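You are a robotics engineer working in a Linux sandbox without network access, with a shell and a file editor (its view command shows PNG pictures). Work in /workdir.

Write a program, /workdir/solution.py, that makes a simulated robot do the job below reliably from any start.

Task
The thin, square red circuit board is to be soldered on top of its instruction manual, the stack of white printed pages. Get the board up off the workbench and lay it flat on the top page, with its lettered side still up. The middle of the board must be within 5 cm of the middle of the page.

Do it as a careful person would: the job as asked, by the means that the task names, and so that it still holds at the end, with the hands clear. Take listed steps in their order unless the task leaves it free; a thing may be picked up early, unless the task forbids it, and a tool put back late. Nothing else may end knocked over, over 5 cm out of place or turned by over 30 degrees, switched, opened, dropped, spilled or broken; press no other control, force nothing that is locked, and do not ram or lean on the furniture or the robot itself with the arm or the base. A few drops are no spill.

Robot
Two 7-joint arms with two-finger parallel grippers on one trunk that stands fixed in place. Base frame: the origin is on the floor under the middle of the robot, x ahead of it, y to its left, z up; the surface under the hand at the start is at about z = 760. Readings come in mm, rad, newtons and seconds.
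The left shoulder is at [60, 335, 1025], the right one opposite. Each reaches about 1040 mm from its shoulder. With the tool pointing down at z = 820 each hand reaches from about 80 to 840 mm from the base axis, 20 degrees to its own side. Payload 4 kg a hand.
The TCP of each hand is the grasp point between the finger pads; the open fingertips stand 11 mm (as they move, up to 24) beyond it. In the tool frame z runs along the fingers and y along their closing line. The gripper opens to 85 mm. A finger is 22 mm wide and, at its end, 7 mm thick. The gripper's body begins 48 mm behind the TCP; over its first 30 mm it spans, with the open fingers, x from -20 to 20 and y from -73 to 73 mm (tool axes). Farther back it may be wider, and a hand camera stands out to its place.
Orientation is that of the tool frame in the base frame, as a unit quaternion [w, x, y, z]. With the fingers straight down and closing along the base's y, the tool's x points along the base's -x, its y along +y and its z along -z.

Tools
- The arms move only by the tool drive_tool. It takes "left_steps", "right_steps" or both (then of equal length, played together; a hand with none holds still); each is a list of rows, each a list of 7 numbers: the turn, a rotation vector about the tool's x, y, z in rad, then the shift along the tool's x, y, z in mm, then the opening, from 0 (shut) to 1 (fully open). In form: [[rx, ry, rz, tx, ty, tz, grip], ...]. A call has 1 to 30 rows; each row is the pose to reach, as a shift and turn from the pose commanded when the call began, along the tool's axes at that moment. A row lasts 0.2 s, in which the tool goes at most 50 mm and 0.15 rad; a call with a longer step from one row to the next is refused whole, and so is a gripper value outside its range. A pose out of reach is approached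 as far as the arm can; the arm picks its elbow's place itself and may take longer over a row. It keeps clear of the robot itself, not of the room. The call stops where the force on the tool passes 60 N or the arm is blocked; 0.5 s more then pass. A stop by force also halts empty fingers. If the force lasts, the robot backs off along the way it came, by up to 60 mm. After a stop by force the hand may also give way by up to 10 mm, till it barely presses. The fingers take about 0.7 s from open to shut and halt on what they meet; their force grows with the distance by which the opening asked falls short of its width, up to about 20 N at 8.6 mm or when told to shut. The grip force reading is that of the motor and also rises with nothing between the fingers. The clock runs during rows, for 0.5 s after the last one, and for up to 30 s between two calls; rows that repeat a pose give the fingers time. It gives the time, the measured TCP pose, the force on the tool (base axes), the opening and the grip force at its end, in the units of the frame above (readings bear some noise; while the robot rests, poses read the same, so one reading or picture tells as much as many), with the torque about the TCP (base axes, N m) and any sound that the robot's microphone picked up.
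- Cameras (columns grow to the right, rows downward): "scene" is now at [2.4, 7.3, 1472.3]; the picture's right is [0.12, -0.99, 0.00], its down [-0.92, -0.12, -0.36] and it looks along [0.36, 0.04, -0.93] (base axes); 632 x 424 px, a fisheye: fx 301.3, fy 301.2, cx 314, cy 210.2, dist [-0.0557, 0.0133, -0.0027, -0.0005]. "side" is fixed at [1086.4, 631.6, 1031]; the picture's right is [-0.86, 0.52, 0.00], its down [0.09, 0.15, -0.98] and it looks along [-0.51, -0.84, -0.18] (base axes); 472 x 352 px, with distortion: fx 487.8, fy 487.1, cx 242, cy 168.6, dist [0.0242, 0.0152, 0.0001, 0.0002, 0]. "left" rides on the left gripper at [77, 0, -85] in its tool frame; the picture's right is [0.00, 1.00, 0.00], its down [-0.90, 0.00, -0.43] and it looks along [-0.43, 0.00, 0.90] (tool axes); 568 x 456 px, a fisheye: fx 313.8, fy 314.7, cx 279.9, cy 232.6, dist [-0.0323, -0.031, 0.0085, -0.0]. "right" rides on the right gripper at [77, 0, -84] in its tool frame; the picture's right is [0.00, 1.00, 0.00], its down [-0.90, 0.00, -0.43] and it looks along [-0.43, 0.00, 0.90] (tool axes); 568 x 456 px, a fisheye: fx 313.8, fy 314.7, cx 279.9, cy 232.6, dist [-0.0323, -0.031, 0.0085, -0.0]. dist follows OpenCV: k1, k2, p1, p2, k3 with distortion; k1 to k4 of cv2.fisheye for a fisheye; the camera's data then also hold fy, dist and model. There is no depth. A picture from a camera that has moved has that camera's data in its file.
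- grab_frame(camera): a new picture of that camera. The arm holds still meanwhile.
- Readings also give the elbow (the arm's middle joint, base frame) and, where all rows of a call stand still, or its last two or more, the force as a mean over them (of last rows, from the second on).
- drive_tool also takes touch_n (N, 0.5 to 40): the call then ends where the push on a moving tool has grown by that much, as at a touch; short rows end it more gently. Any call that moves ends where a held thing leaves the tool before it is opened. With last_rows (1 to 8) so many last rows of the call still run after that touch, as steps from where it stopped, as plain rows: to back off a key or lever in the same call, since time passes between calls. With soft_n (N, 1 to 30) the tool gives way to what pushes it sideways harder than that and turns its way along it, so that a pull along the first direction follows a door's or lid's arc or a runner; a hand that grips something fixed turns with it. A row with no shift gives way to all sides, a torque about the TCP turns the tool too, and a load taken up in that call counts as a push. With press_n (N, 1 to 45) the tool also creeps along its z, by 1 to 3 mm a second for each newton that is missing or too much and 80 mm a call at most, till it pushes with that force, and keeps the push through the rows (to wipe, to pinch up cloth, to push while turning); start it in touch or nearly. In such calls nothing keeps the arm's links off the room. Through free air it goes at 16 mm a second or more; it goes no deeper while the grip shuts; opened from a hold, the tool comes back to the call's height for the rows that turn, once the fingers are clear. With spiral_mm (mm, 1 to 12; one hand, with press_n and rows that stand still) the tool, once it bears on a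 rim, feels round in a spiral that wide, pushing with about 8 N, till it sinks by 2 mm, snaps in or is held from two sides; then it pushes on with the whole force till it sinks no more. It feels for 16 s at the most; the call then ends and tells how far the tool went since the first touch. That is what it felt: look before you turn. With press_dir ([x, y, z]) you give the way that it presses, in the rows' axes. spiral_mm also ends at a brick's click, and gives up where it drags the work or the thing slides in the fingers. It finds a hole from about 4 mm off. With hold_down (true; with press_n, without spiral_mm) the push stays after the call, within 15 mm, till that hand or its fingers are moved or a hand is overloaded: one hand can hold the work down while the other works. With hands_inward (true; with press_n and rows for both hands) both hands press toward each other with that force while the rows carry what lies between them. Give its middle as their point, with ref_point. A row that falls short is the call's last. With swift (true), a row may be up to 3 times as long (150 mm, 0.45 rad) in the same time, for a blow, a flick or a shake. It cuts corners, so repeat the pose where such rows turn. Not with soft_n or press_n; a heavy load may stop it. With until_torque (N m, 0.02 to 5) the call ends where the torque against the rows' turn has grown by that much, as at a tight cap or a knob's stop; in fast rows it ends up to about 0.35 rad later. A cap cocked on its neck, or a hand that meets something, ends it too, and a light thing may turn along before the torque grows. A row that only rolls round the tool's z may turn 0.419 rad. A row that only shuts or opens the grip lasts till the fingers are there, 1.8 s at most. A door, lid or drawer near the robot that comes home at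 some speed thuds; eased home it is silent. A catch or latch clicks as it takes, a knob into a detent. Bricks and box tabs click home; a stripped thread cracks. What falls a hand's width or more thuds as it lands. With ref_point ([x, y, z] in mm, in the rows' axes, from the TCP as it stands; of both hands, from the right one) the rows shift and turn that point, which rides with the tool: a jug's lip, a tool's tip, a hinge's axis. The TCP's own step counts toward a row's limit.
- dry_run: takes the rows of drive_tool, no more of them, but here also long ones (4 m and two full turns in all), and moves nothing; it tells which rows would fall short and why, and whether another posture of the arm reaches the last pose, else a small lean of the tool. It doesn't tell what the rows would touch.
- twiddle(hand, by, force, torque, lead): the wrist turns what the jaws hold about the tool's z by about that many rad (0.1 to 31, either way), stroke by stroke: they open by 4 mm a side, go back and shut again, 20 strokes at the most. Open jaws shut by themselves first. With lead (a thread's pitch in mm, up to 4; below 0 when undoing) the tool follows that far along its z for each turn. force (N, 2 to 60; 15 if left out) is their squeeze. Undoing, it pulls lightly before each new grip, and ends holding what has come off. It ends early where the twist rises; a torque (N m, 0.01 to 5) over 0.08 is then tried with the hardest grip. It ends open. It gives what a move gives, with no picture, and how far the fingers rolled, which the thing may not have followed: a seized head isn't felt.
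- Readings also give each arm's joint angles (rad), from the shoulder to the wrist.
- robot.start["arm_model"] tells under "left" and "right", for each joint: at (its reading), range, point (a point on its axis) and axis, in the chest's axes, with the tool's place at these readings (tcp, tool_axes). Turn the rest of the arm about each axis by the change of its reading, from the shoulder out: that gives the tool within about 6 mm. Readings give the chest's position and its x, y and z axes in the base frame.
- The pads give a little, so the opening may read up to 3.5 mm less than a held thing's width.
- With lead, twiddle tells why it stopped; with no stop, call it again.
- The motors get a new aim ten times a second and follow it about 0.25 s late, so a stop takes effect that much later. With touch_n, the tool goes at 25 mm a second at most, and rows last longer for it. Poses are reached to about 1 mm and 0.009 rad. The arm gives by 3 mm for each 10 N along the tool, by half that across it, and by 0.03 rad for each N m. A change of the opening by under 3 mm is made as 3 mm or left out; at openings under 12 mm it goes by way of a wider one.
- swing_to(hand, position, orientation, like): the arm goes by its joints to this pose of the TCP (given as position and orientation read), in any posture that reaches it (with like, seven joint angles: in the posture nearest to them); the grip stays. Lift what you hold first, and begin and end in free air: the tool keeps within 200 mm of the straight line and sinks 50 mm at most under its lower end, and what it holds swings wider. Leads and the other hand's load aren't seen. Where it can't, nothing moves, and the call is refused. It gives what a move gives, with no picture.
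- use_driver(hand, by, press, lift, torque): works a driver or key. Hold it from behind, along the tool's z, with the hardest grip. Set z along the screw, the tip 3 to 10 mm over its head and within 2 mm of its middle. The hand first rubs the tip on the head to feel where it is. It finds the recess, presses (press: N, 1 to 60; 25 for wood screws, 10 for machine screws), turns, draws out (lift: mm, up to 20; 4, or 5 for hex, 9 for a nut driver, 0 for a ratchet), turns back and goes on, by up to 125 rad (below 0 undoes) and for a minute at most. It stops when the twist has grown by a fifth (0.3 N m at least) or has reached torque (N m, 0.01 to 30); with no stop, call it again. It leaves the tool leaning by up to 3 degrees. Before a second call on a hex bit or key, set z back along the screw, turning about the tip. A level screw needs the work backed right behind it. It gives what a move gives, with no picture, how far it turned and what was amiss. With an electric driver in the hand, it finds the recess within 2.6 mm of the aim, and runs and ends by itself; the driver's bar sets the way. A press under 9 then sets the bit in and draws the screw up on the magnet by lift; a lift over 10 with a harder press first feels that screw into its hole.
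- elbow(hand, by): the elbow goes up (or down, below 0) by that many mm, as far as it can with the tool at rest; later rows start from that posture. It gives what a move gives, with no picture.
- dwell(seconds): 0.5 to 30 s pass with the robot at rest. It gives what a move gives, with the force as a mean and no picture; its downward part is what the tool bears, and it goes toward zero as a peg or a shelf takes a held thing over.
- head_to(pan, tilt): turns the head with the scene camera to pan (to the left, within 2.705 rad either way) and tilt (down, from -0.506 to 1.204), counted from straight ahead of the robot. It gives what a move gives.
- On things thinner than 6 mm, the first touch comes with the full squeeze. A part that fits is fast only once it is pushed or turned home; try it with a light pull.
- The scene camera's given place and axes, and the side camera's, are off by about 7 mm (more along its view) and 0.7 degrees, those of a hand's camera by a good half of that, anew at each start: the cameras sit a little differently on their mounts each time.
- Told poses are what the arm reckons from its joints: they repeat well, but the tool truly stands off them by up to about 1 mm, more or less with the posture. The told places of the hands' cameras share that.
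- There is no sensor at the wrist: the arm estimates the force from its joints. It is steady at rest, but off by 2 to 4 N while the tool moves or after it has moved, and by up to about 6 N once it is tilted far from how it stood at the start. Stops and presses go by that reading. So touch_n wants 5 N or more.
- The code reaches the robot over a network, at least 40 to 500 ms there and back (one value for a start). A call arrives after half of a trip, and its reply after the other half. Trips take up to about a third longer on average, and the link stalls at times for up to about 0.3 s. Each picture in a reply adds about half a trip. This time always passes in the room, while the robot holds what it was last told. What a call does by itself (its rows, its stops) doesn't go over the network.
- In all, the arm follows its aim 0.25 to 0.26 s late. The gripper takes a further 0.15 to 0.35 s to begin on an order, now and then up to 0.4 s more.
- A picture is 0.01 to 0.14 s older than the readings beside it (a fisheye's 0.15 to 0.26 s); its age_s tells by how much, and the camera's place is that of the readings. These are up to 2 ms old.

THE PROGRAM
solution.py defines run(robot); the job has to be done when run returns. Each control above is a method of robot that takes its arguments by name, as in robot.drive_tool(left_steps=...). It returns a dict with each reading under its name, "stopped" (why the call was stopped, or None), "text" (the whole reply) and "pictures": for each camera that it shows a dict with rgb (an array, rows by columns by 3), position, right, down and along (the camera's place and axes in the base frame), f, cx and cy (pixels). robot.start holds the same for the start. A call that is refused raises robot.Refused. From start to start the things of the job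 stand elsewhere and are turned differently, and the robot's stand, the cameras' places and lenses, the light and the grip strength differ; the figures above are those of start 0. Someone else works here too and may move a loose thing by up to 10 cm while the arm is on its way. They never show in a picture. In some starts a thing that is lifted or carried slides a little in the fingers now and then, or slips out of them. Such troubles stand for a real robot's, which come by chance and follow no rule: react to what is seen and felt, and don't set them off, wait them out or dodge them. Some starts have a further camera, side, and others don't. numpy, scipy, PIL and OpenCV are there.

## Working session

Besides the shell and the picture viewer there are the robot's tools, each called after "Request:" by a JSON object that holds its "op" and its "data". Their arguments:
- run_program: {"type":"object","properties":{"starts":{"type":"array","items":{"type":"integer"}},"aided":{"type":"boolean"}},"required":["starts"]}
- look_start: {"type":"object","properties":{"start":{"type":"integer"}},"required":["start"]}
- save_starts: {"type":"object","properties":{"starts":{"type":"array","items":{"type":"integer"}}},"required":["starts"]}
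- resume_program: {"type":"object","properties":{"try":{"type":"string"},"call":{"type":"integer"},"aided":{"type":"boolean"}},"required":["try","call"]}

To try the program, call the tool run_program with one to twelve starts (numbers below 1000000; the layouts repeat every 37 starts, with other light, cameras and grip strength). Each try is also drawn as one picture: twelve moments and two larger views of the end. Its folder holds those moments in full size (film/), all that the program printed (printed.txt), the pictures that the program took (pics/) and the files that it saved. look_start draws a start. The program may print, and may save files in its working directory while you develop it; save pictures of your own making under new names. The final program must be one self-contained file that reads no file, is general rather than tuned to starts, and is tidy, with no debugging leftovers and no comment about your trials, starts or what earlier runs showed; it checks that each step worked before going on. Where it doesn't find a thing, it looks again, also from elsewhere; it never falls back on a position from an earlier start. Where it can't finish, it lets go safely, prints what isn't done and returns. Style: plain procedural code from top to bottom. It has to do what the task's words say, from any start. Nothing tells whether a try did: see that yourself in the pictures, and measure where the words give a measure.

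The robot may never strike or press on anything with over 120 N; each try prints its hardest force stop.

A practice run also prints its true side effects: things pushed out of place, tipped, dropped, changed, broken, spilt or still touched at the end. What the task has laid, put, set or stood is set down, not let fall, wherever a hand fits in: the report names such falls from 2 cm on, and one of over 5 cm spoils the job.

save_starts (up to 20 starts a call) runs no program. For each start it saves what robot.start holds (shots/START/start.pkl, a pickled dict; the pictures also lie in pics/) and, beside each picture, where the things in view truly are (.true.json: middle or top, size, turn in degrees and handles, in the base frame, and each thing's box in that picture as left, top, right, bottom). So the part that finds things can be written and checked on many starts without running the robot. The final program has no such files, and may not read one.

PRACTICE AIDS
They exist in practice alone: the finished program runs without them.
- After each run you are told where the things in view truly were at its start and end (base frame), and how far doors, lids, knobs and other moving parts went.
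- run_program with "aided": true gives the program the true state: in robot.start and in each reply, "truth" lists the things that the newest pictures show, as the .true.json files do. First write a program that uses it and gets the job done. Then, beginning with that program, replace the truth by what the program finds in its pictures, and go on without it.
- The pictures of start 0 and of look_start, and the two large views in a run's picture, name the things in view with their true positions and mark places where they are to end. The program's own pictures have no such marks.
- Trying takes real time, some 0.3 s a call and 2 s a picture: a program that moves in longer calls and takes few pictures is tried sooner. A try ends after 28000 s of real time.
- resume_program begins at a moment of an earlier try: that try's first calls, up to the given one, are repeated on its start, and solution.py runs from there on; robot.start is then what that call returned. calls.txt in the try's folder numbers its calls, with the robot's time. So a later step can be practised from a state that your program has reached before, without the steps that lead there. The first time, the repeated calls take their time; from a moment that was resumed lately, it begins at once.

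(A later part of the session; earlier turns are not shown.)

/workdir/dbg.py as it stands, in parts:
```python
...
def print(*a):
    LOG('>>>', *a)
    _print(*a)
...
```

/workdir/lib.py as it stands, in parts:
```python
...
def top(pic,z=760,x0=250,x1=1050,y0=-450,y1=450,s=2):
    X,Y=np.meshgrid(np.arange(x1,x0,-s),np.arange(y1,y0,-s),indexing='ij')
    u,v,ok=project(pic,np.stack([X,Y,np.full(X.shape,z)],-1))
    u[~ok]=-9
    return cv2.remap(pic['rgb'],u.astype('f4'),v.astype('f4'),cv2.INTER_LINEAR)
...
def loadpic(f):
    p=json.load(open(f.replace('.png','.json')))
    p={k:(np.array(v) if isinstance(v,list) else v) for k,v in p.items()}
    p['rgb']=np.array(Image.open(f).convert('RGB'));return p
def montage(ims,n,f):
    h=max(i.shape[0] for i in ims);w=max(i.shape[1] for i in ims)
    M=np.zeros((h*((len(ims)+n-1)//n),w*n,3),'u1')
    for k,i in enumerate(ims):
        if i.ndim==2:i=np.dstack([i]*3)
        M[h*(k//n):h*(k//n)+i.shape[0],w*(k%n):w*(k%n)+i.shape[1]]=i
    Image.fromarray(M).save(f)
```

```bash
cd /workdir && sed -n 320,340p main.py; cut -c1-260 runs/012_start18/log.txt | sed -n '40,200p'
```

```text
    position, axes = pose(hand)
    height = BENCH_HEIGHT + HOVER_HEIGHT
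    if position[2] < height - 15:
        drive(robot, hand, [(position + 15 * UP, axes)], gap, step=4)
        drive(robot, hand, [(np.array([*position[:2], height]), axes)], gap)
    if pose(hand)[0][2] < height - 50:
        raise Setback(f"the {hand} hand cannot rise")


def park(robot):
    """Both hands up from the bench and out to their sides, where they hide nothing from the head."""
    for hand in SIDE:
        rise(robot, hand, np.clip(now[hand + "_finger_gap"], 0, FULL_GAP))
    for hand in sorted(SIDE, key=lambda hand: -pose(hand)[0][2]):
        position = np.array([480, SIDE[hand] * 340, BENCH_HEIGHT + 250])
        if np.linalg.norm(pose(hand)[0] - position) > 10:
            swing(robot, hand, position, upright(SIDE[hand] * SLIDE_HEADING), UPRIGHT_POSTURE)


def holds_board(hand):
    return 0.6 < now[hand + "_finger_gap"] < 5 and now[hand + "_grip_force"] > 3
   # board scene err [-0.9  3.1  0.3] 1.3 true [346.0, -394.0, 761.0] 55.0 0 {'fill': 0.72, 'size': 97.55}
37 drive r 1 {} t 52.9 [353.2, -401.1, 920.9] F [-0.1, 2.1, -0.8] g 36.3 0.1 q [-0.8, 0.2, -0.6, 2.1, 0.2, 0.9, 1.0] ez 1437  
38 swing r 0 {} t 61.5 [269.5, -450.5, 900.9] F [-3.1, 1.3, -1.0] g 36.3 0.1 q [-1.6, 1.1, -0.1, 2.0, -0.7, 1.5, -1.7] ez 1213  
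   # board scene err [-0.8  3.3  0.3] 1.3 true [346.0, -394.0, 761.0] 55.0 0 {'fill': 0.73, 'size': 97.52}
40 drive r 4 {} t 63.4 [270.3, -449.8, 791.2] F [-2.2, 0.6, 0.1] g 36.1 0.1 q [-1.6, 1.4, -0.1, 1.9, -0.6, 1.4, -1.6] ez 1098  
41 drive r 4 {} t 64.8 [269.1, -450.9, 761.7] F [-1.0, 0.3, 0.9] g 36.3 0.1 q [-1.6, 1.5, -0.1, 1.8, -0.6, 1.4, -1.6] ez 1070  
   # board scene err [-0.8  3.3  0.3] 1.4 true [346.0, -394.0, 761.0] 55.0 0 {'fill': 0.73, 'size': 97.61}
43 drive r 11 {'touch_n': 7} t 67.8 [299.8, -407.9, 761.4] F [-1.5, -1.6, 0.0] g 36.1 0.0 q [-1.5, 1.5, -0.2, 1.9, -0.7, 1.3, -1.5] ez 1061  
   # board scene err [-0.9  3.3  0.3] 1.3 true [346.0, -394.0, 761.0] 55.0 0 {'fill': 0.64, 'size': 97.68}
45 drive r 1 {} t 69.6 [299.6, -408.2, 761.2] F [-1.6, -1.6, 0.1] g 1.6 37.8 q [-1.5, 1.5, -0.2, 1.9, -0.7, 1.3, -1.5] ez 1061  
OFFSET (-165, 70)
46 drive r 12 {} t 72.6 [322.0, -404.9, 817.8] F [-1.6, -0.3, -2.8] g 1.6 38.0 q [-1.4, 1.0, -0.2, 2.3, -0.9, 1.0, -1.6] ez 1257  
   # lifted scene None {'inhand': array([-29.5,   0. ,  37.8])} ([366.0, -394.0, 802.0], 55.0, 25, [780.0, 824.0])
48 drive r 15 {} t 76.3 [444.9, -174.5, 817.8] F [-2.8, -0.8, -2.8] g 1.6 37.7 q [-0.8, 1.1, -0.6, 2.3, -1.5, 0.6, -1.4] ez 1208  
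   # held left err [ 1.1  3.4 -2. ] -0.0 true [485.0, -152.0, 802.0] 71.0 25 {'fill': 0.7, 'size': 98.05, 'inhand': array([-30.1,   0.3,  38.2])}
   # page left None {'inhand': array([-30.1,   0.3,  38.2])} ([485.0, -152.0, 802.0], 71.0, 25, [780.0, 824.0])
50 drive r 6 {} t 78.4 [476.4, -68.2, 819.7] F [-1.1, -0.5, -2.7] g 1.6 37.9 q [-0.3, 1.1, -0.6, 2.4, -2.6, 1.0, -0.9] ez 1206  
   # held left err [ 0.9  1.3 -1.4] -0.0 true [521.0, -57.0, 804.0] 55.0 25 {'fill': 0.69, 'size': 98.01, 'inhand': array([-30. ,   0.6,  38.2])}
   # page left None {'inhand': array([-30. ,   0.6,  38.2])} ([521.0, -57.0, 804.0], 55.0, 25, [782.0, 826.0])
52 drive r 5 {'touch_n': 7} t 80.2 [477.0, -64.5, 807.1] F [-1.6, -0.4, 0.2] g 1.6 37.6 q [-0.3, 1.2, -0.5, 2.4, -2.6, 1.1, -0.9] ez 1190  
   # down scene None {'inhand': array([-29.3,   0.2,  38.3])} ([521.0, -53.0, 791.0], 55.0, 25, [769.0, 813.0])
54 drive r 1 {} t 81.6 [476.9, -64.6, 807.2] F [-2.1, -0.1, -0.6] g 12.9 0.1 q [-0.3, 1.2, -0.5, 2.4, -2.6, 1.1, -0.9] ez 1191  
55 drive r 1 {} t 82.6 [476.9, -64.6, 807.1] F [-2.1, -0.2, -0.7] g 18.9 0.2 q [-0.3, 1.2, -0.5, 2.4, -2.6, 1.1, -0.9] ez 1190  
56 drive r 1 {} t 83.8 [476.9, -64.6, 807.1] F [-2.1, -0.2, -0.7] g 26.0 0.2 q [-0.3, 1.2, -0.5, 2.4, -2.6, 1.1, -0.9] ez 1190  
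57 drive r 5 {'touch_n': 7} t 85.4 [474.4, -67.8, 798.7] F [-1.4, 0.2, -2.0] g 26.0 0.2 q [-0.2, 1.1, -0.6, 2.4, -2.7, 0.9, -0.9] ez 1233  
58 drive r 6 {'touch_n': 7} t 87.2 [469.7, -74.4, 798.9] F [-0.4, 1.1, -3.9] g 26.0 0.1 q [-0.2, 0.9, -0.5, 2.4, -2.8, 0.7, -1.0] ez 1291  
59 drive r 12 {'touch_n': 7} t 90.2 [451.1, -102.5, 799.6] F [-0.6, 0.4, -1.8] g 26.0 0.0 q [-0.2, 0.8, -0.5, 2.4, -2.7, 0.6, -1.1] ez 1311  
60 drive r 4 {} t 91.6 [450.4, -102.4, 814.0] F [-1.1, -0.1, -3.4] g 26.0 0.0 q [-0.2, 0.8, -0.5, 2.4, -2.7, 0.6, -1.1] ez 1325  
61 drive r 4 {} t 93.0 [451.4, -101.8, 920.9] F [-1.1, -0.8, -2.2] g 26.0 0.0 q [-0.5, 0.5, -0.9, 2.3, -2.6, 0.2, -1.4] ez 1396  
62 drive r 5 {} t 96.5 [378.8, -209.4, 921.2] F [-0.4, 0.1, -2.0] g 26.0 0.1 q [-1.3, 0.7, -1.4, 2.5, -2.7, 0.0, -1.0] ez 1360  ['right hand out of reach, approached as far as the arm can: row 5 (row 5: joint 4, 5 at its end (1 is at the shoulder); short by 21
   # board left err [0.9 2.8 2.6] -1.3 true [517.0, -54.0, 764.0] 56.0 3 {'fill': 0.74, 'size': 97.94, 'page': 0.85}
   # page left err [ 2.1 -0.2  3. ] true [689.0, 13.0, 762.0] 175.0 [[687.0, 11.0], [693.0, 9.0]] {}
64 swing l 0 {} t 98.7 [480.1, 340.4, 1009.9] F [-0.3, 2.1, 0.4] g 85.1 0.0 q [-0.6, 0.4, -0.8, 1.6, 0.3, 1.3, 2.3] ez 1414  
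65 swing r 0 {} t 108.9 [480.5, -340.8, 1010.4] F [-1.2, 1.1, -0.3] g 26.0 0.1 q [-0.6, 0.4, -0.8, 1.6, 0.3, 1.3, 2.3] ez 1414  
   # board scene err [ 0.8  3.8 -2.4] 0.1 true [517.0, -54.0, 764.0] 56.0 3 {'fill': 0.74, 'size': 97.8}
   # page scene err [2.4 3.8 3. ] true [689.0, 13.0, 762.0] 175.0 [] {'page': 0.84}
68 drive l 9 {} t 111.9 [540.9, 91.2, 1039.9] F [0.3, 3.1, -1.5] g 85.1 0.2 q [-0.1, 0.5, -1.0, 1.5, 0.6, 1.1, 2.6] ez 1393  
   # board left err [1.  1.7 2.6] -1.4 true [517.0, -54.0, 764.0] 56.0 3 {'fill': 0.75, 'size': 98.07, 'page': 0.86}
   # page left err [ 1.8 -4.2  3. ] true [689.0, 13.0, 762.0] 175.0 [[687.0, 11.0], [693.0, 9.0]] {}
   # edge  (array([325.6, -52.3, 760. ]), array([1., 0., 0.])) {'edge': 0.52} ([517.0, -54.0, 764.0], 56.0, 3, [760.0, 769.0])
72 drive l 6 {} t 115.5 [695.5, 97.6, 940.2] F [-1.1, 1.4, -0.9] g 19.6 0.1 q [-0.0, 0.9, -0.8, 1.1, 0.7, 1.1, 2.7] ez 1295  
73 drive l 5 {} t 117.1 [715.9, 89.8, 803.9] F [0.4, 0.5, -0.6] g 19.6 0.0 q [0.0, 1.1, -0.7, 1.2, 0.8, 0.8, 2.6] ez 1231  
74 drive l 28 {'touch_n': 5} t 121.0 [716.4, 90.4, 791.8] F [-1.9, 0.3, 1.5] g 19.6 0.1 q [0.0, 1.1, -0.7, 1.2, 0.9, 0.8, 2.6] ez 1225 stopped in row 17 (left hand): the force on the tool changed by as much as  
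75 drive l 4 {'press_n': 2.9} t 122.4 [716.4, 90.4, 791.8] F [-1.8, 0.7, 3.0] g 19.6 0.1 q [0.0, 1.1, -0.7, 1.2, 0.9, 0.8, 2.6] ez 1225  
76 drive r 11 {} t 125.4 [482.7, -67.6, 942.0] F [-0.6, 0.2, -1.7] g 20.0 0.1 q [-0.1, 0.5, -1.0, 1.8, 0.7, 0.8, 2.5] ez 1387  
77 drive r 5 {} t 127.1 [501.9, -56.0, 805.1] F [0.3, 0.9, 1.2] g 20.0 0.1 q [0.1, 0.8, -0.6, 1.9, 1.0, 0.5, 2.2] ez 1334  
78 drive r 27 {'touch_n': 5} t 131.7 [501.7, -56.2, 790.3] F [0.3, 0.5, 1.4] g 20.0 0.1 q [0.2, 0.8, -0.6, 1.9, 1.1, 0.5, 2.2] ez 1328 stopped in row 20 (right hand): the force on the tool changed by as much as 
79 drive r 19 {'press_n': 4.7} t 136.1 [430.9, -56.4, 787.7] F [2.2, 0.7, 2.9] g 20.0 0.1 q [0.3, 0.7, -0.4, 2.1, 1.3, 0.3, 1.8] ez 1358  
   # peek scene None {} ([469.0, -47.0, 761.0], 59.0, 0, [760.0, 762.0])
81 drive l 4 {} t 137.7 [715.7, 91.0, 803.7] F [-1.4, 1.4, -0.6] g 19.6 0.1 q [0.0, 1.1, -0.7, 1.2, 0.8, 0.8, 2.6] ez 1232  
82 drive l 4 {} t 139.1 [715.8, 88.5, 919.8] F [-2.2, 0.5, -1.0] g 19.6 0.1 q [0.0, 0.9, -0.8, 1.1, 0.7, 1.1, 2.8] ez 1276  
83 drive r 4 {} t 140.4 [429.5, -56.9, 800.4] F [-0.7, 1.2, -2.3] g 20.0 0.1 q [0.3, 0.6, -0.5, 2.1, 1.2, 0.4, 1.9] ez 1362  
84 drive r 4 {} t 141.9 [431.1, -56.0, 920.4] F [0.2, 1.9, -1.0] g 20.0 0.0 q [-0.0, 0.5, -0.9, 2.0, 0.7, 0.7, 2.4] ez 1399  
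85 swing r 0 {} t 144.3 [480.0, -340.2, 1010.6] F [0.4, 1.8, -1.0] g 20.0 0.1 q [-0.6, 0.4, -0.8, 1.6, 0.3, 1.3, 2.3] ez 1413  
86 swing l 0 {} t 146.6 [479.5, 340.7, 1010.1] F [-0.5, 0.4, -0.2] g 19.6 0.0 q [-0.6, 0.4, -0.8, 1.6, 0.3, 1.3, 2.3] ez 1414  
   # board scene err [-1.9  3.7  0.6] 0.2 true [469.0, -47.0, 761.0] 59.0 0 {'fill': 0.7, 'size': 96.38}
   # page scene err [-1.5  4.1  3. ] true [689.0, 13.0, 762.0] 175.0 [] {'page': 0.73}
89 drive l 9 {} t 149.7 [537.9, 90.8, 1039.7] F [-1.9, -0.2, -0.6] g 85.1 0.0 q [-0.1, 0.5, -1.0, 1.5, 0.6, 1.1, 2.6] ez 1392  
   # board left err [0.8 5.  5.6] -0.8 true [469.0, -47.0, 761.0] 59.0 0 {'fill': 0.71, 'size': 96.51, 'page': 0.75}
   # page left err [-6.   0.7  3. ] true [689.0, 13.0, 762.0] 175.0 [[670.0, 16.0], [679.0, 13.0]] {}
   # edge  (array([333.9, -42. , 760. ]), array([1., 0., 0.])) {'edge': 0.1} ([469.0, -47.0, 761.0], 59.0, 0, [760.0, 762.0])
92 drive l 6 {} t 152.3 [688.4, 101.9, 939.4] F [-1.0, 0.0, -0.2] g 20.0 0.0 q [-0.0, 0.9, -0.8, 1.2, 0.8, 1.1, 2.7] ez 1298  
93 drive l 5 {} t 153.9 [710.3, 95.7, 804.3] F [-1.3, 0.5, 1.4] g 20.0 0.0 q [0.0, 1.1, -0.7, 1.2, 0.9, 0.8, 2.6] ez 1235  
94 drive l 28 {'touch_n': 5} t 158.3 [710.4, 93.7, 791.6] F [-2.6, 0.6, 1.4] g 20.0 0.1 q [0.0, 1.1, -0.7, 1.2, 0.9, 0.8, 2.6] ez 1228 stopped in row 19 (left hand): the force on the tool changed by as much as  
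95 drive l 4 {'press_n': 4.9} t 159.8 [710.7, 94.0, 791.5] F [-2.9, 0.7, 3.9] g 20.0 0.2 q [0.0, 1.1, -0.7, 1.2, 0.9, 0.8, 2.6] ez 1229  
96 drive r 11 {} t 162.6 [434.5, -59.6, 941.3] F [-0.1, 0.5, -0.1] g 20.0 0.1 q [-0.1, 0.5, -1.0, 1.9, 0.7, 0.8, 2.5] ez 1398  
97 drive r 5 {} t 164.2 [454.1, -45.5, 805.5] F [0.0, 0.5, -0.4] g 20.0 0.0 q [0.2, 0.7, -0.6, 2.0, 1.1, 0.4, 2.1] ez 1348  
98 drive r 28 {'touch_n': 5} t 169.3 [453.8, -46.3, 787.6] F [-0.9, 0.7, 1.5] g 20.0 0.1 q [0.2, 0.7, -0.6, 2.0, 1.2, 0.4, 2.1] ez 1340 stopped in row 23 (right hand): the force on the tool changed by as much as 
99 drive r 12 {'press_n': 3.1} t 172.4 [422.6, -46.8, 787.5] F [2.2, 0.0, 3.6] g 20.0 0.0 q [0.3, 0.7, -0.5, 2.1, 1.3, 0.3, 1.9] ez 1354  
   # peek scene None {} ([454.0, -44.0, 761.0], 61.0, 0, [760.0, 762.0])
101 drive l 4 {} t 173.9 [709.9, 95.4, 802.5] F [-1.7, 0.1, -0.5] g 20.0 0.1 q [0.0, 1.1, -0.7, 1.2, 0.9, 0.8, 2.6] ez 1234  
102 drive l 4 {} t 175.3 [710.5, 92.9, 920.3] F [-0.6, 0.0, -0.7] g 20.0 0.0 q [0.0, 0.9, -0.8, 1.1, 0.8, 1.1, 2.7] ez 1277  
103 drive r 4 {} t 176.7 [422.5, -47.2, 801.1] F [-0.5, 1.0, -1.8] g 20.0 0.1 q [0.3, 0.7, -0.6, 2.1, 1.2, 0.4, 2.0] ez 1359  
104 drive r 4 {} t 178.1 [421.9, -47.1, 919.9] F [-1.0, 0.7, -2.3] g 20.0 0.1 q [-0.0, 0.5, -1.0, 2.0, 0.8, 0.7, 2.4] ez 1396  
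105 swing l 0 {} t 180.4 [479.5, 340.3, 1011.0] F [-0.2, 1.0, 0.3] g 20.0 0.0 q [-0.6, 0.4, -0.8, 1.6, 0.3, 1.3, 2.3] ez 1413  
106 swing r 0 {} t 182.9 [480.0, -340.4, 1010.6] F [-0.2, 1.2, -0.7] g 20.0 0.0 q [-0.6, 0.4, -0.8, 1.6, 0.3, 1.3, 2.2] ez 1409  
   # board scene err [-1.9  3.4  0.6] 0.6 true [454.0, -44.0, 761.0] 61.0 0 {'fill': 0.71, 'size': 96.38}
   # page scene err [-1.5  4.1  3. ] true [689.0, 13.0, 762.0] 175.0 [] {'page': 0.68}
109 drive r 9 {} t 185.9 [464.3, -40.3, 919.6] F [-1.9, -0.7, 0.9] g 49.9 0.0 q [0.2, 0.7, -0.7, 1.5, 0.5, 1.1, 1.5] ez 1356  
   # board right err [-2.2 -5.1  0.6] 0.1 true [454.0, -44.0, 761.0] 61.0 0 {'fill': 0.68, 'size': 95.61}
   # edge  (array([333.2, -49.1, 760. ]), array([ 1., -0.,  0.])) {'edge': 0.36} ([454.0, -44.0, 761.0], 61.0, 0, [760.0, 762.0])
111 drive r 5 {} t 188.2 [462.7, -47.3, 794.9] F [-0.9, 0.7, 0.2] g 49.9 0.0 q [0.2, 0.8, -0.6, 1.7, 0.6, 0.9, 1.5] ez 1307  
112 drive r 14 {'touch_n': 5} t 190.6 [464.3, -47.4, 782.4] F [-0.7, 0.1, 3.3] g 49.9 0.2 q [0.2, 0.9, -0.6, 1.7, 0.6, 0.8, 1.5] ez 1300 stopped in row 9 (right hand): the force on the tool changed by as much as  
   # board right err [-3.8 -2.4  0.6] 0.1 true [454.0, -44.0, 761.0] 61.0 0 {'fill': 0.52, 'size': 92.61}
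114 drive r 16 {'press_n': 10.0} t 194.6 [383.9, -45.7, 781.8] F [3.4, 0.0, 12.0] g 50.8 3.0 q [0.3, 0.8, -0.6, 1.9, 0.7, 0.7, 1.3] ez 1331  
115 drive r 29 {'press_n': 10.0} t 201.0 [376.8, -345.6, 782.7] F [-1.5, 4.7, 8.3] g 47.6 1.3 q [-0.5, 0.6, -0.6, 2.3, 0.8, 0.5, 1.8] ez 1368  
116 drive r 14 {'press_n': 10.0} t 204.4 [378.6, -404.0, 782.7] F [-0.7, 5.0, 8.8] g 47.6 1.5 q [-0.7, 0.6, -0.6, 2.2, 0.8, 0.5, 2.0] ez 1363  
117 drive r 4 {} t 205.8 [377.5, -404.8, 793.6] F [-1.1, 0.9, -1.1] g 50.4 0.0 q [-0.7, 0.6, -0.7, 2.2, 0.7, 0.6, 2.0] ez 1369  
118 drive r 4 {} t 207.2 [378.7, -403.6, 920.3] F [-0.4, 0.7, -1.5] g 50.4 0.1 q [-1.0, 0.4, -1.0, 2.0, 0.4, 0.9, 2.3] ez 1417  
119 drive r 1 {} t 208.0 [376.9, -405.4, 920.8] F [-0.1, 1.9, -1.0] g 50.4 0.0 q [-1.0, 0.4, -1.0, 2.1, 0.4, 0.9, 2.3] ez 1419  
   # board right err [-2.9 -6.1  0.3] 0.2 true [369.0, -399.0, 761.0] 55.0 0 {'fill': 0.66, 'size': 95.13}
   # edge  (array([ 328.8, -405.1,  760. ]), array([1., 0., 0.])) {'edge': 0.2} ([369.0, -399.0, 761.0], 55.0, 0, [760.0, 762.0])
121 drive r 5 {} t 210.3 [377.9, -404.3, 794.7] F [-0.2, 0.3, 0.8] g 50.4 0.0 q [-0.7, 0.6, -0.7, 2.2, 0.8, 0.5, 2.0] ez 1370  
122 drive r 14 {'touch_n': 5} t 212.6 [378.3, -404.9, 782.2] F [-0.5, 1.6, 2.4] g 50.4 0.0 q [-0.7, 0.6, -0.6, 2.2, 0.8, 0.5, 2.0] ez 1364 stopped in row 8 (right hand): the force on the tool changed by as much as  
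   # board right err [-4.1 -1.5  0.3] 0.1 true [369.0, -399.0, 761.0] 55.0 0 {'fill': 0.52, 'size': 92.94}
124 drive r 11 {'press_n': 10.0} t 216.1 [354.4, -405.3, 781.7] F [1.9, 0.8, 8.4] g 50.4 1.4 q [-0.7, 0.6, -0.6, 2.3, 0.8, 0.4, 1.9] ez 1372  
125 drive r 4 {} t 217.5 [352.8, -404.8, 794.3] F [-1.3, 1.5, -2.6] g 49.7 0.0 q [-0.7, 0.6, -0.6, 2.3, 0.8, 0.5, 2.0] ez 1379  
126 drive r 4 {} t 218.9 [354.0, -405.4, 919.7] F [-0.9, 1.6, -1.5] g 49.7 0.1 q [-1.1, 0.3, -1.0, 2.1, 0.4, 0.9, 2.4] ez 1425  
127 drive r 1 {} t 219.7 [353.4, -405.4, 920.6] F [-0.7, 1.9, -2.5] g 49.7 0.1 q [-1.1, 0.3, -1.0, 2.1, 0.4, 0.9, 2.4] ez 1424  
   # board right err [-3.2 -5.7  0.1] 0.1 true [348.0, -397.0, 761.0] 54.0 0 {'fill': 0.68, 'size': 95.63}
   # edge  (array([ 329.8, -402.7,  760. ]), array([ 1., -0.,  0.])) {'edge': 0.16} ([348.0, -397.0, 761.0], 54.0, 0, [760.0, 762.0])
129 drive r 14 {} t 223.6 [353.3, -405.6, 920.6] F [-1.5, 0.9, -0.4] g 49.7 0.1 q [-0.8, 0.2, -0.6, 2.1, 0.2, 0.9, 1.0] ez 1436  
   # board right err [-5.5  2.7  0.1] 0.4 true [348.0, -397.0, 761.0] 54.0 0 {'fill': 0.62, 'size': 95.8}
   # board cal err [-0.1 -0.3  0.1] 0.1 true [348.0, -397.0, 761.0] 54.0 0 {}
131 drive l 9 {} t 226.4 [537.1, 91.3, 1040.3] F [-1.6, 0.5, -1.7] g 85.1 0.0 q [-0.1, 0.5, -1.0, 1.5, 0.6, 1.1, 2.6] ez 1394  
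   # board scene err [-1.6  1.7  0.1] -0.9 true [348.0, -397.0, 761.0] 54.0 0 {'fill': 0.71, 'size': 95.66}
133 drive r 1 {} t 227.8 [353.4, -405.6, 920.6] F [-0.4, 0.6, -0.9] g 35.6 0.1 q [-0.8, 0.2, -0.6, 2.1, 0.2, 0.9, 1.0] ez 1435  
134 swing r 0 {} t 236.3 [271.9, -454.2, 900.8] F [-3.0, 2.3, -1.0] g 35.6 0.1 q [-1.6, 1.1, -0.1, 2.0, -0.7, 1.5, -1.7] ez 1212  
   # board scene err [-2.   1.5  0.1] -2.1 true [348.0, -397.0, 761.0] 54.0 0 {'fill': 0.71, 'size': 96.06}
136 drive r 4 {} t 238.0 [272.8, -453.3, 791.4] F [-1.7, 0.1, -0.2] g 35.6 0.1 q [-1.6, 1.4, -0.1, 1.9, -0.6, 1.4, -1.6] ez 1101  
137 drive r 4 {} t 239.4 [271.6, -454.5, 761.2] F [-2.2, 0.9, -0.2] g 35.6 0.0 q [-1.6, 1.5, -0.1, 1.8, -0.6, 1.4, -1.6] ez 1070  
   # board scene err [-1.9  1.8  0.1] -1.2 true [348.0, -397.0, 761.0] 54.0 0 {'fill': 0.71, 'size': 95.64}
139 drive r 11 {'touch_n': 7} t 242.5 [303.5, -412.1, 760.5] F [-2.5, -0.2, -1.4] g 35.6 0.1 q [-1.5, 1.5, -0.2, 1.9, -0.7, 1.3, -1.5] ez 1058  
   # board scene err [-1.9  1.6  0.1] -1.1 true [348.0, -397.0, 761.0] 54.0 0 {'fill': 0.63, 'size': 96.11}
141 drive r 1 {} t 244.1 [303.4, -412.4, 760.6] F [-2.6, -0.2, -1.2] g 1.6 37.1 q [-1.5, 1.5, -0.2, 1.9, -0.7, 1.3, -1.5] ez 1058  
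142 drive r 12 {} t 247.1 [325.1, -408.9, 818.3] F [-1.6, 0.3, -4.5] g 1.6 37.8 q [-1.4, 1.0, -0.2, 2.2, -0.9, 1.0, -1.6] ez 1256  
   # lifted scene None {'inhand': array([-27.1,   0.1,  39.2])} ([368.0, -396.0, 802.0], 54.0, 25, [780.0, 824.0])
144 drive r 18 {} t 251.5 [451.1, -106.2, 817.8] F [-3.3, 0.4, -2.5] g 1.6 38.1 q [-0.6, 1.1, -0.6, 2.3, -2.0, 0.6, -1.1] ez 1201  
   # held left err [ 1.6  1.9 -1.1] -0.1 true [489.0, -82.0, 801.0] 70.0 25 {'fill': 0.68, 'size': 98.15, 'inhand': array([-27.3,   0. ,  39.5])}
   # page left err [-2.1  0.1  3. ] true [689.0, 13.0, 762.0] 175.0 [[556.0, -1.0], [678.0, 12.0]] {'page': 0.63, 'inhand': array([-27.3,   0. ,  39.5])}
146 drive r 11 {} t 254.6 [642.1, -1.9, 819.5] F [-1.5, -0.6, -2.8] g 1.6 38.0 q [-0.2, 1.1, -0.7, 1.9, -2.5, 0.6, -1.2] ez 1201  
   # held left None {'fill': 0.21, 'inhand': array([-26.5,   0.1,  39. ])} ([684.0, 12.0, 803.0], 55.0, 25, [781.0, 825.0])
   # page left None {'page': 0.4, 'inhand': array([-26.5,   0.1,  39. ])} ([684.0, 12.0, 803.0], 55.0, 25, [781.0, 825.0])
148 drive r 4 {'touch_n': 7} t 256.2 [641.6, -2.1, 808.3] F [-2.0, 0.0, -0.6] g 1.6 37.8 q [-0.2, 1.2, -0.6, 1.9, -2.5, 0.6, -1.2] ez 1195  
   # down scene None {'inhand': array([-27.3,  -0.1,  38.6])} ([684.0, 11.0, 792.0], 55.0, 25, [770.0, 814.0])
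150 drive r 1 {} t 257.9 [641.4, -2.0, 808.0] F [-2.0, -0.1, -0.6] g 12.9 0.2 q [-0.2, 1.2, -0.6, 1.9, -2.5, 0.6, -1.2] ez 1194  
151 drive r 1 {} t 259.1 [641.4, -2.0, 807.9] F [-1.9, -0.2, -0.7] g 18.9 0.0 q [-0.2, 1.2, -0.6, 1.9, -2.5, 0.6, -1.2] ez 1194  
152 drive r 1 {} t 260.3 [641.4, -2.0, 807.9] F [-2.0, -0.2, -0.7] g 26.0 0.6 q [-0.2, 1.2, -0.6, 1.9, -2.5, 0.6, -1.2] ez 1194  
153 drive r 5 {'touch_n': 7} t 261.9 [639.8, -5.9, 798.5] F [-0.2, 0.5, -1.5] g 26.0 0.0 q [-0.2, 1.1, -0.6, 1.8, -2.5, 0.4, -1.2] ez 1221  
154 drive r 6 {'touch_n': 7} t 263.7 [634.9, -11.9, 799.1] F [-1.9, 0.6, -2.9] g 26.0 0.0 q [-0.1, 1.0, -0.6, 1.8, -2.6, 0.2, -1.3] ez 1254  
155 drive r 12 {'touch_n': 7} t 266.7 [615.2, -39.9, 798.9] F [-1.0, -0.6, -2.4] g 26.0 0.0 q [-0.1, 1.0, -0.6, 1.9, -2.6, 0.2, -1.3] ez 1269  
156 drive r 4 {} t 268.1 [615.3, -39.9, 813.9] F [-1.8, -0.2, -3.8] g 26.0 0.1 q [-0.2, 0.9, -0.6, 1.9, -2.6, 0.1, -1.3] ez 1277  
157 drive r 4 {} t 269.5 [615.2, -40.6, 920.2] F [-0.4, 0.9, -3.0] g 26.0 0.1 q [-0.3, 0.8, -0.9, 1.8, -2.6, -0.2, -1.4] ez 1322  
158 drive r 5 {} t 271.3 [530.3, -163.9, 919.7] F [-1.0, 1.3, -0.9] g 26.0 0.0 q [-0.8, 0.8, -1.1, 2.1, -2.5, -0.1, -1.2] ez 1330  
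   # board left None {'fill': 0.27, 'page': 0.54} ([678.0, 7.0, 767.0], 61.0, 1, [765.0, 769.0])
   # page left err [-2.1  0.1  3. ] true [689.0, 13.0, 762.0] 175.0 [[614.0, 39.0], [684.0, 14.0]] {}
   # board scene err [-1.5  6.3 -0.4] 1.1 true [678.0, 7.0, 767.0] 61.0 1 {'fill': 0.43, 'size': 96.81, 'page': 0.48}
   # page scene None {} ([678.0, 7.0, 767.0], 61.0, 1, [765.0, 769.0])
>>> Setback: the board is not to be seen by the manual
   # setback scene None {} ([678.0, 7.0, 767.0], 61.0, 1, [765.0, 769.0])
162 swing l 0 {} t 274.1 [479.7, 340.6, 1009.6] F [-1.2, 0.3, 0.1] g 85.1 0.0 q [-0.6, 0.4, -0.8, 1.6, 0.3, 1.3, 2.3] ez 1412  
163 swing r 0 {} t 284.9 [479.9, -340.1, 1010.0] F [-1.6, 3.2, 0.2] g 26.0 0.1 q [-0.6, 0.4, -0.8, 1.6, 0.3, 1.3, 2.3] ez 1413  
   # board scene err [ 2.9  6.3 -5.4] 1.0 true [678.0, 7.0, 767.0] 61.0 1 {'fill': 0.44, 'size': 97.22}
   # page scene err [-1.5  4.1  3. ] true [689.0, 13.0, 762.0] 175.0 [] {'page': 0.52}
>>> The board lies on the middle of the top page.
```

```bash
cd /workdir && ls runs/012_start18 runs/012_start18/pics | head -80; cat runs/012_start18/printed.txt
```

```text
runs/012_start18:
calls.txt
film
film.png
log.txt
pics
printed.txt
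solution.py

runs/012_start18/pics:
000_left.json
000_left.png
000_right.json
000_right.png
000_scene.json
000_scene.png
000_side.json
000_side.png
005_scene.json
005_scene.png
006_scene.json
006_scene.png
008_right.json
008_right.png
012_right.json
012_right.png
017_right.json
017_right.png
019_right.json
019_right.png
023_right.json
023_right.png
029_right.json
029_right.png
033_right.json
033_right.png
039_right.json
039_right.png
042_right.json
042_right.png
044_scene.json
044_scene.png
048_scene.json
048_scene.png
051_scene.json
051_scene.png
053_scene.json
053_scene.png
056_scene.json
056_scene.png
058_left.json
058_left.png
061_left.json
061_left.png
063_scene.json
063_scene.png
075_left.json
075_left.png
080_scene.json
080_scene.png
081_scene.json
081_scene.png
083_left.json
083_left.png
084_left.json
084_left.png
085_scene.json
085_scene.png
096_scene.json
096_scene.png
104_scene.json
104_scene.png
105_scene.json
105_scene.png
107_left.json
107_left.png
108_left.json
108_left.png
119_scene.json
119_scene.png
Setback: the board is not to be seen by the manual
The board lies on the middle of the top page.
```

View /workdir/runs/012_start18/film.png

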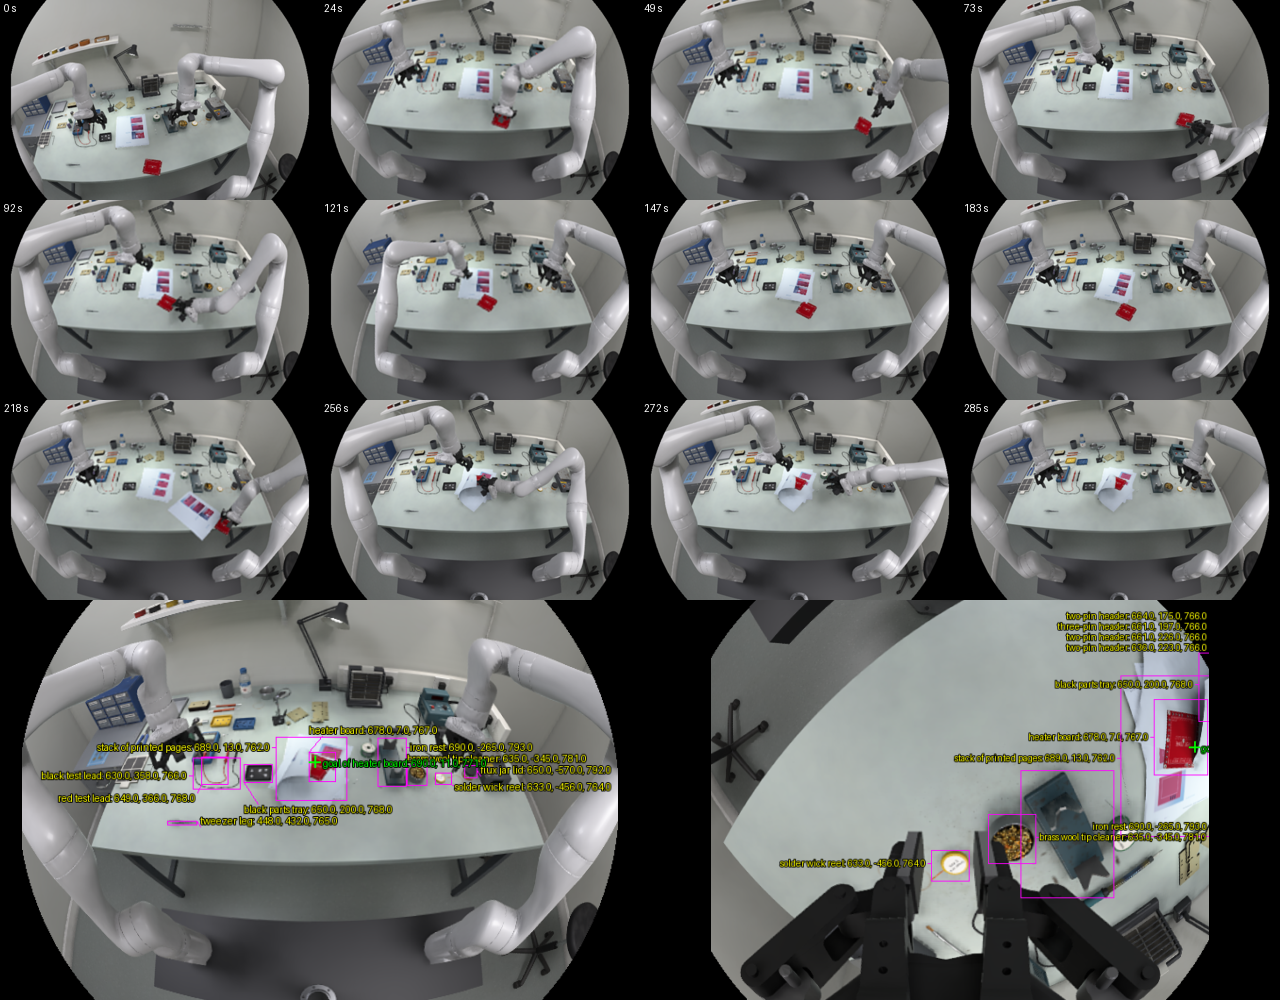

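```bash
cd /workdir && python3 -c "
from lib import *
fs=sorted(glob.glob('runs/012_start18/pics/*_scene.png'))
print([f[-13:-10] for f in fs])
ims=[]
for f in fs[-16:]:
    p=loadpic(f); im=top(p,x0=280,x1=880,y0=-460,y1=240,s=2).copy()
    cv2.putText(im,f[-13:-10],(5,20),0,0.7,(0,255,255),2); ims.append(im)
montage(ims,4,'m.png')
"
```

```text
['000', '005', '006', '044', '048', '051', '053', '056', '063', '080', '081', '085', '096', '104', '105', '119', '127', '128', '155', '158', '161', '163', '166', '172', '184', '185', '188', '189']
```

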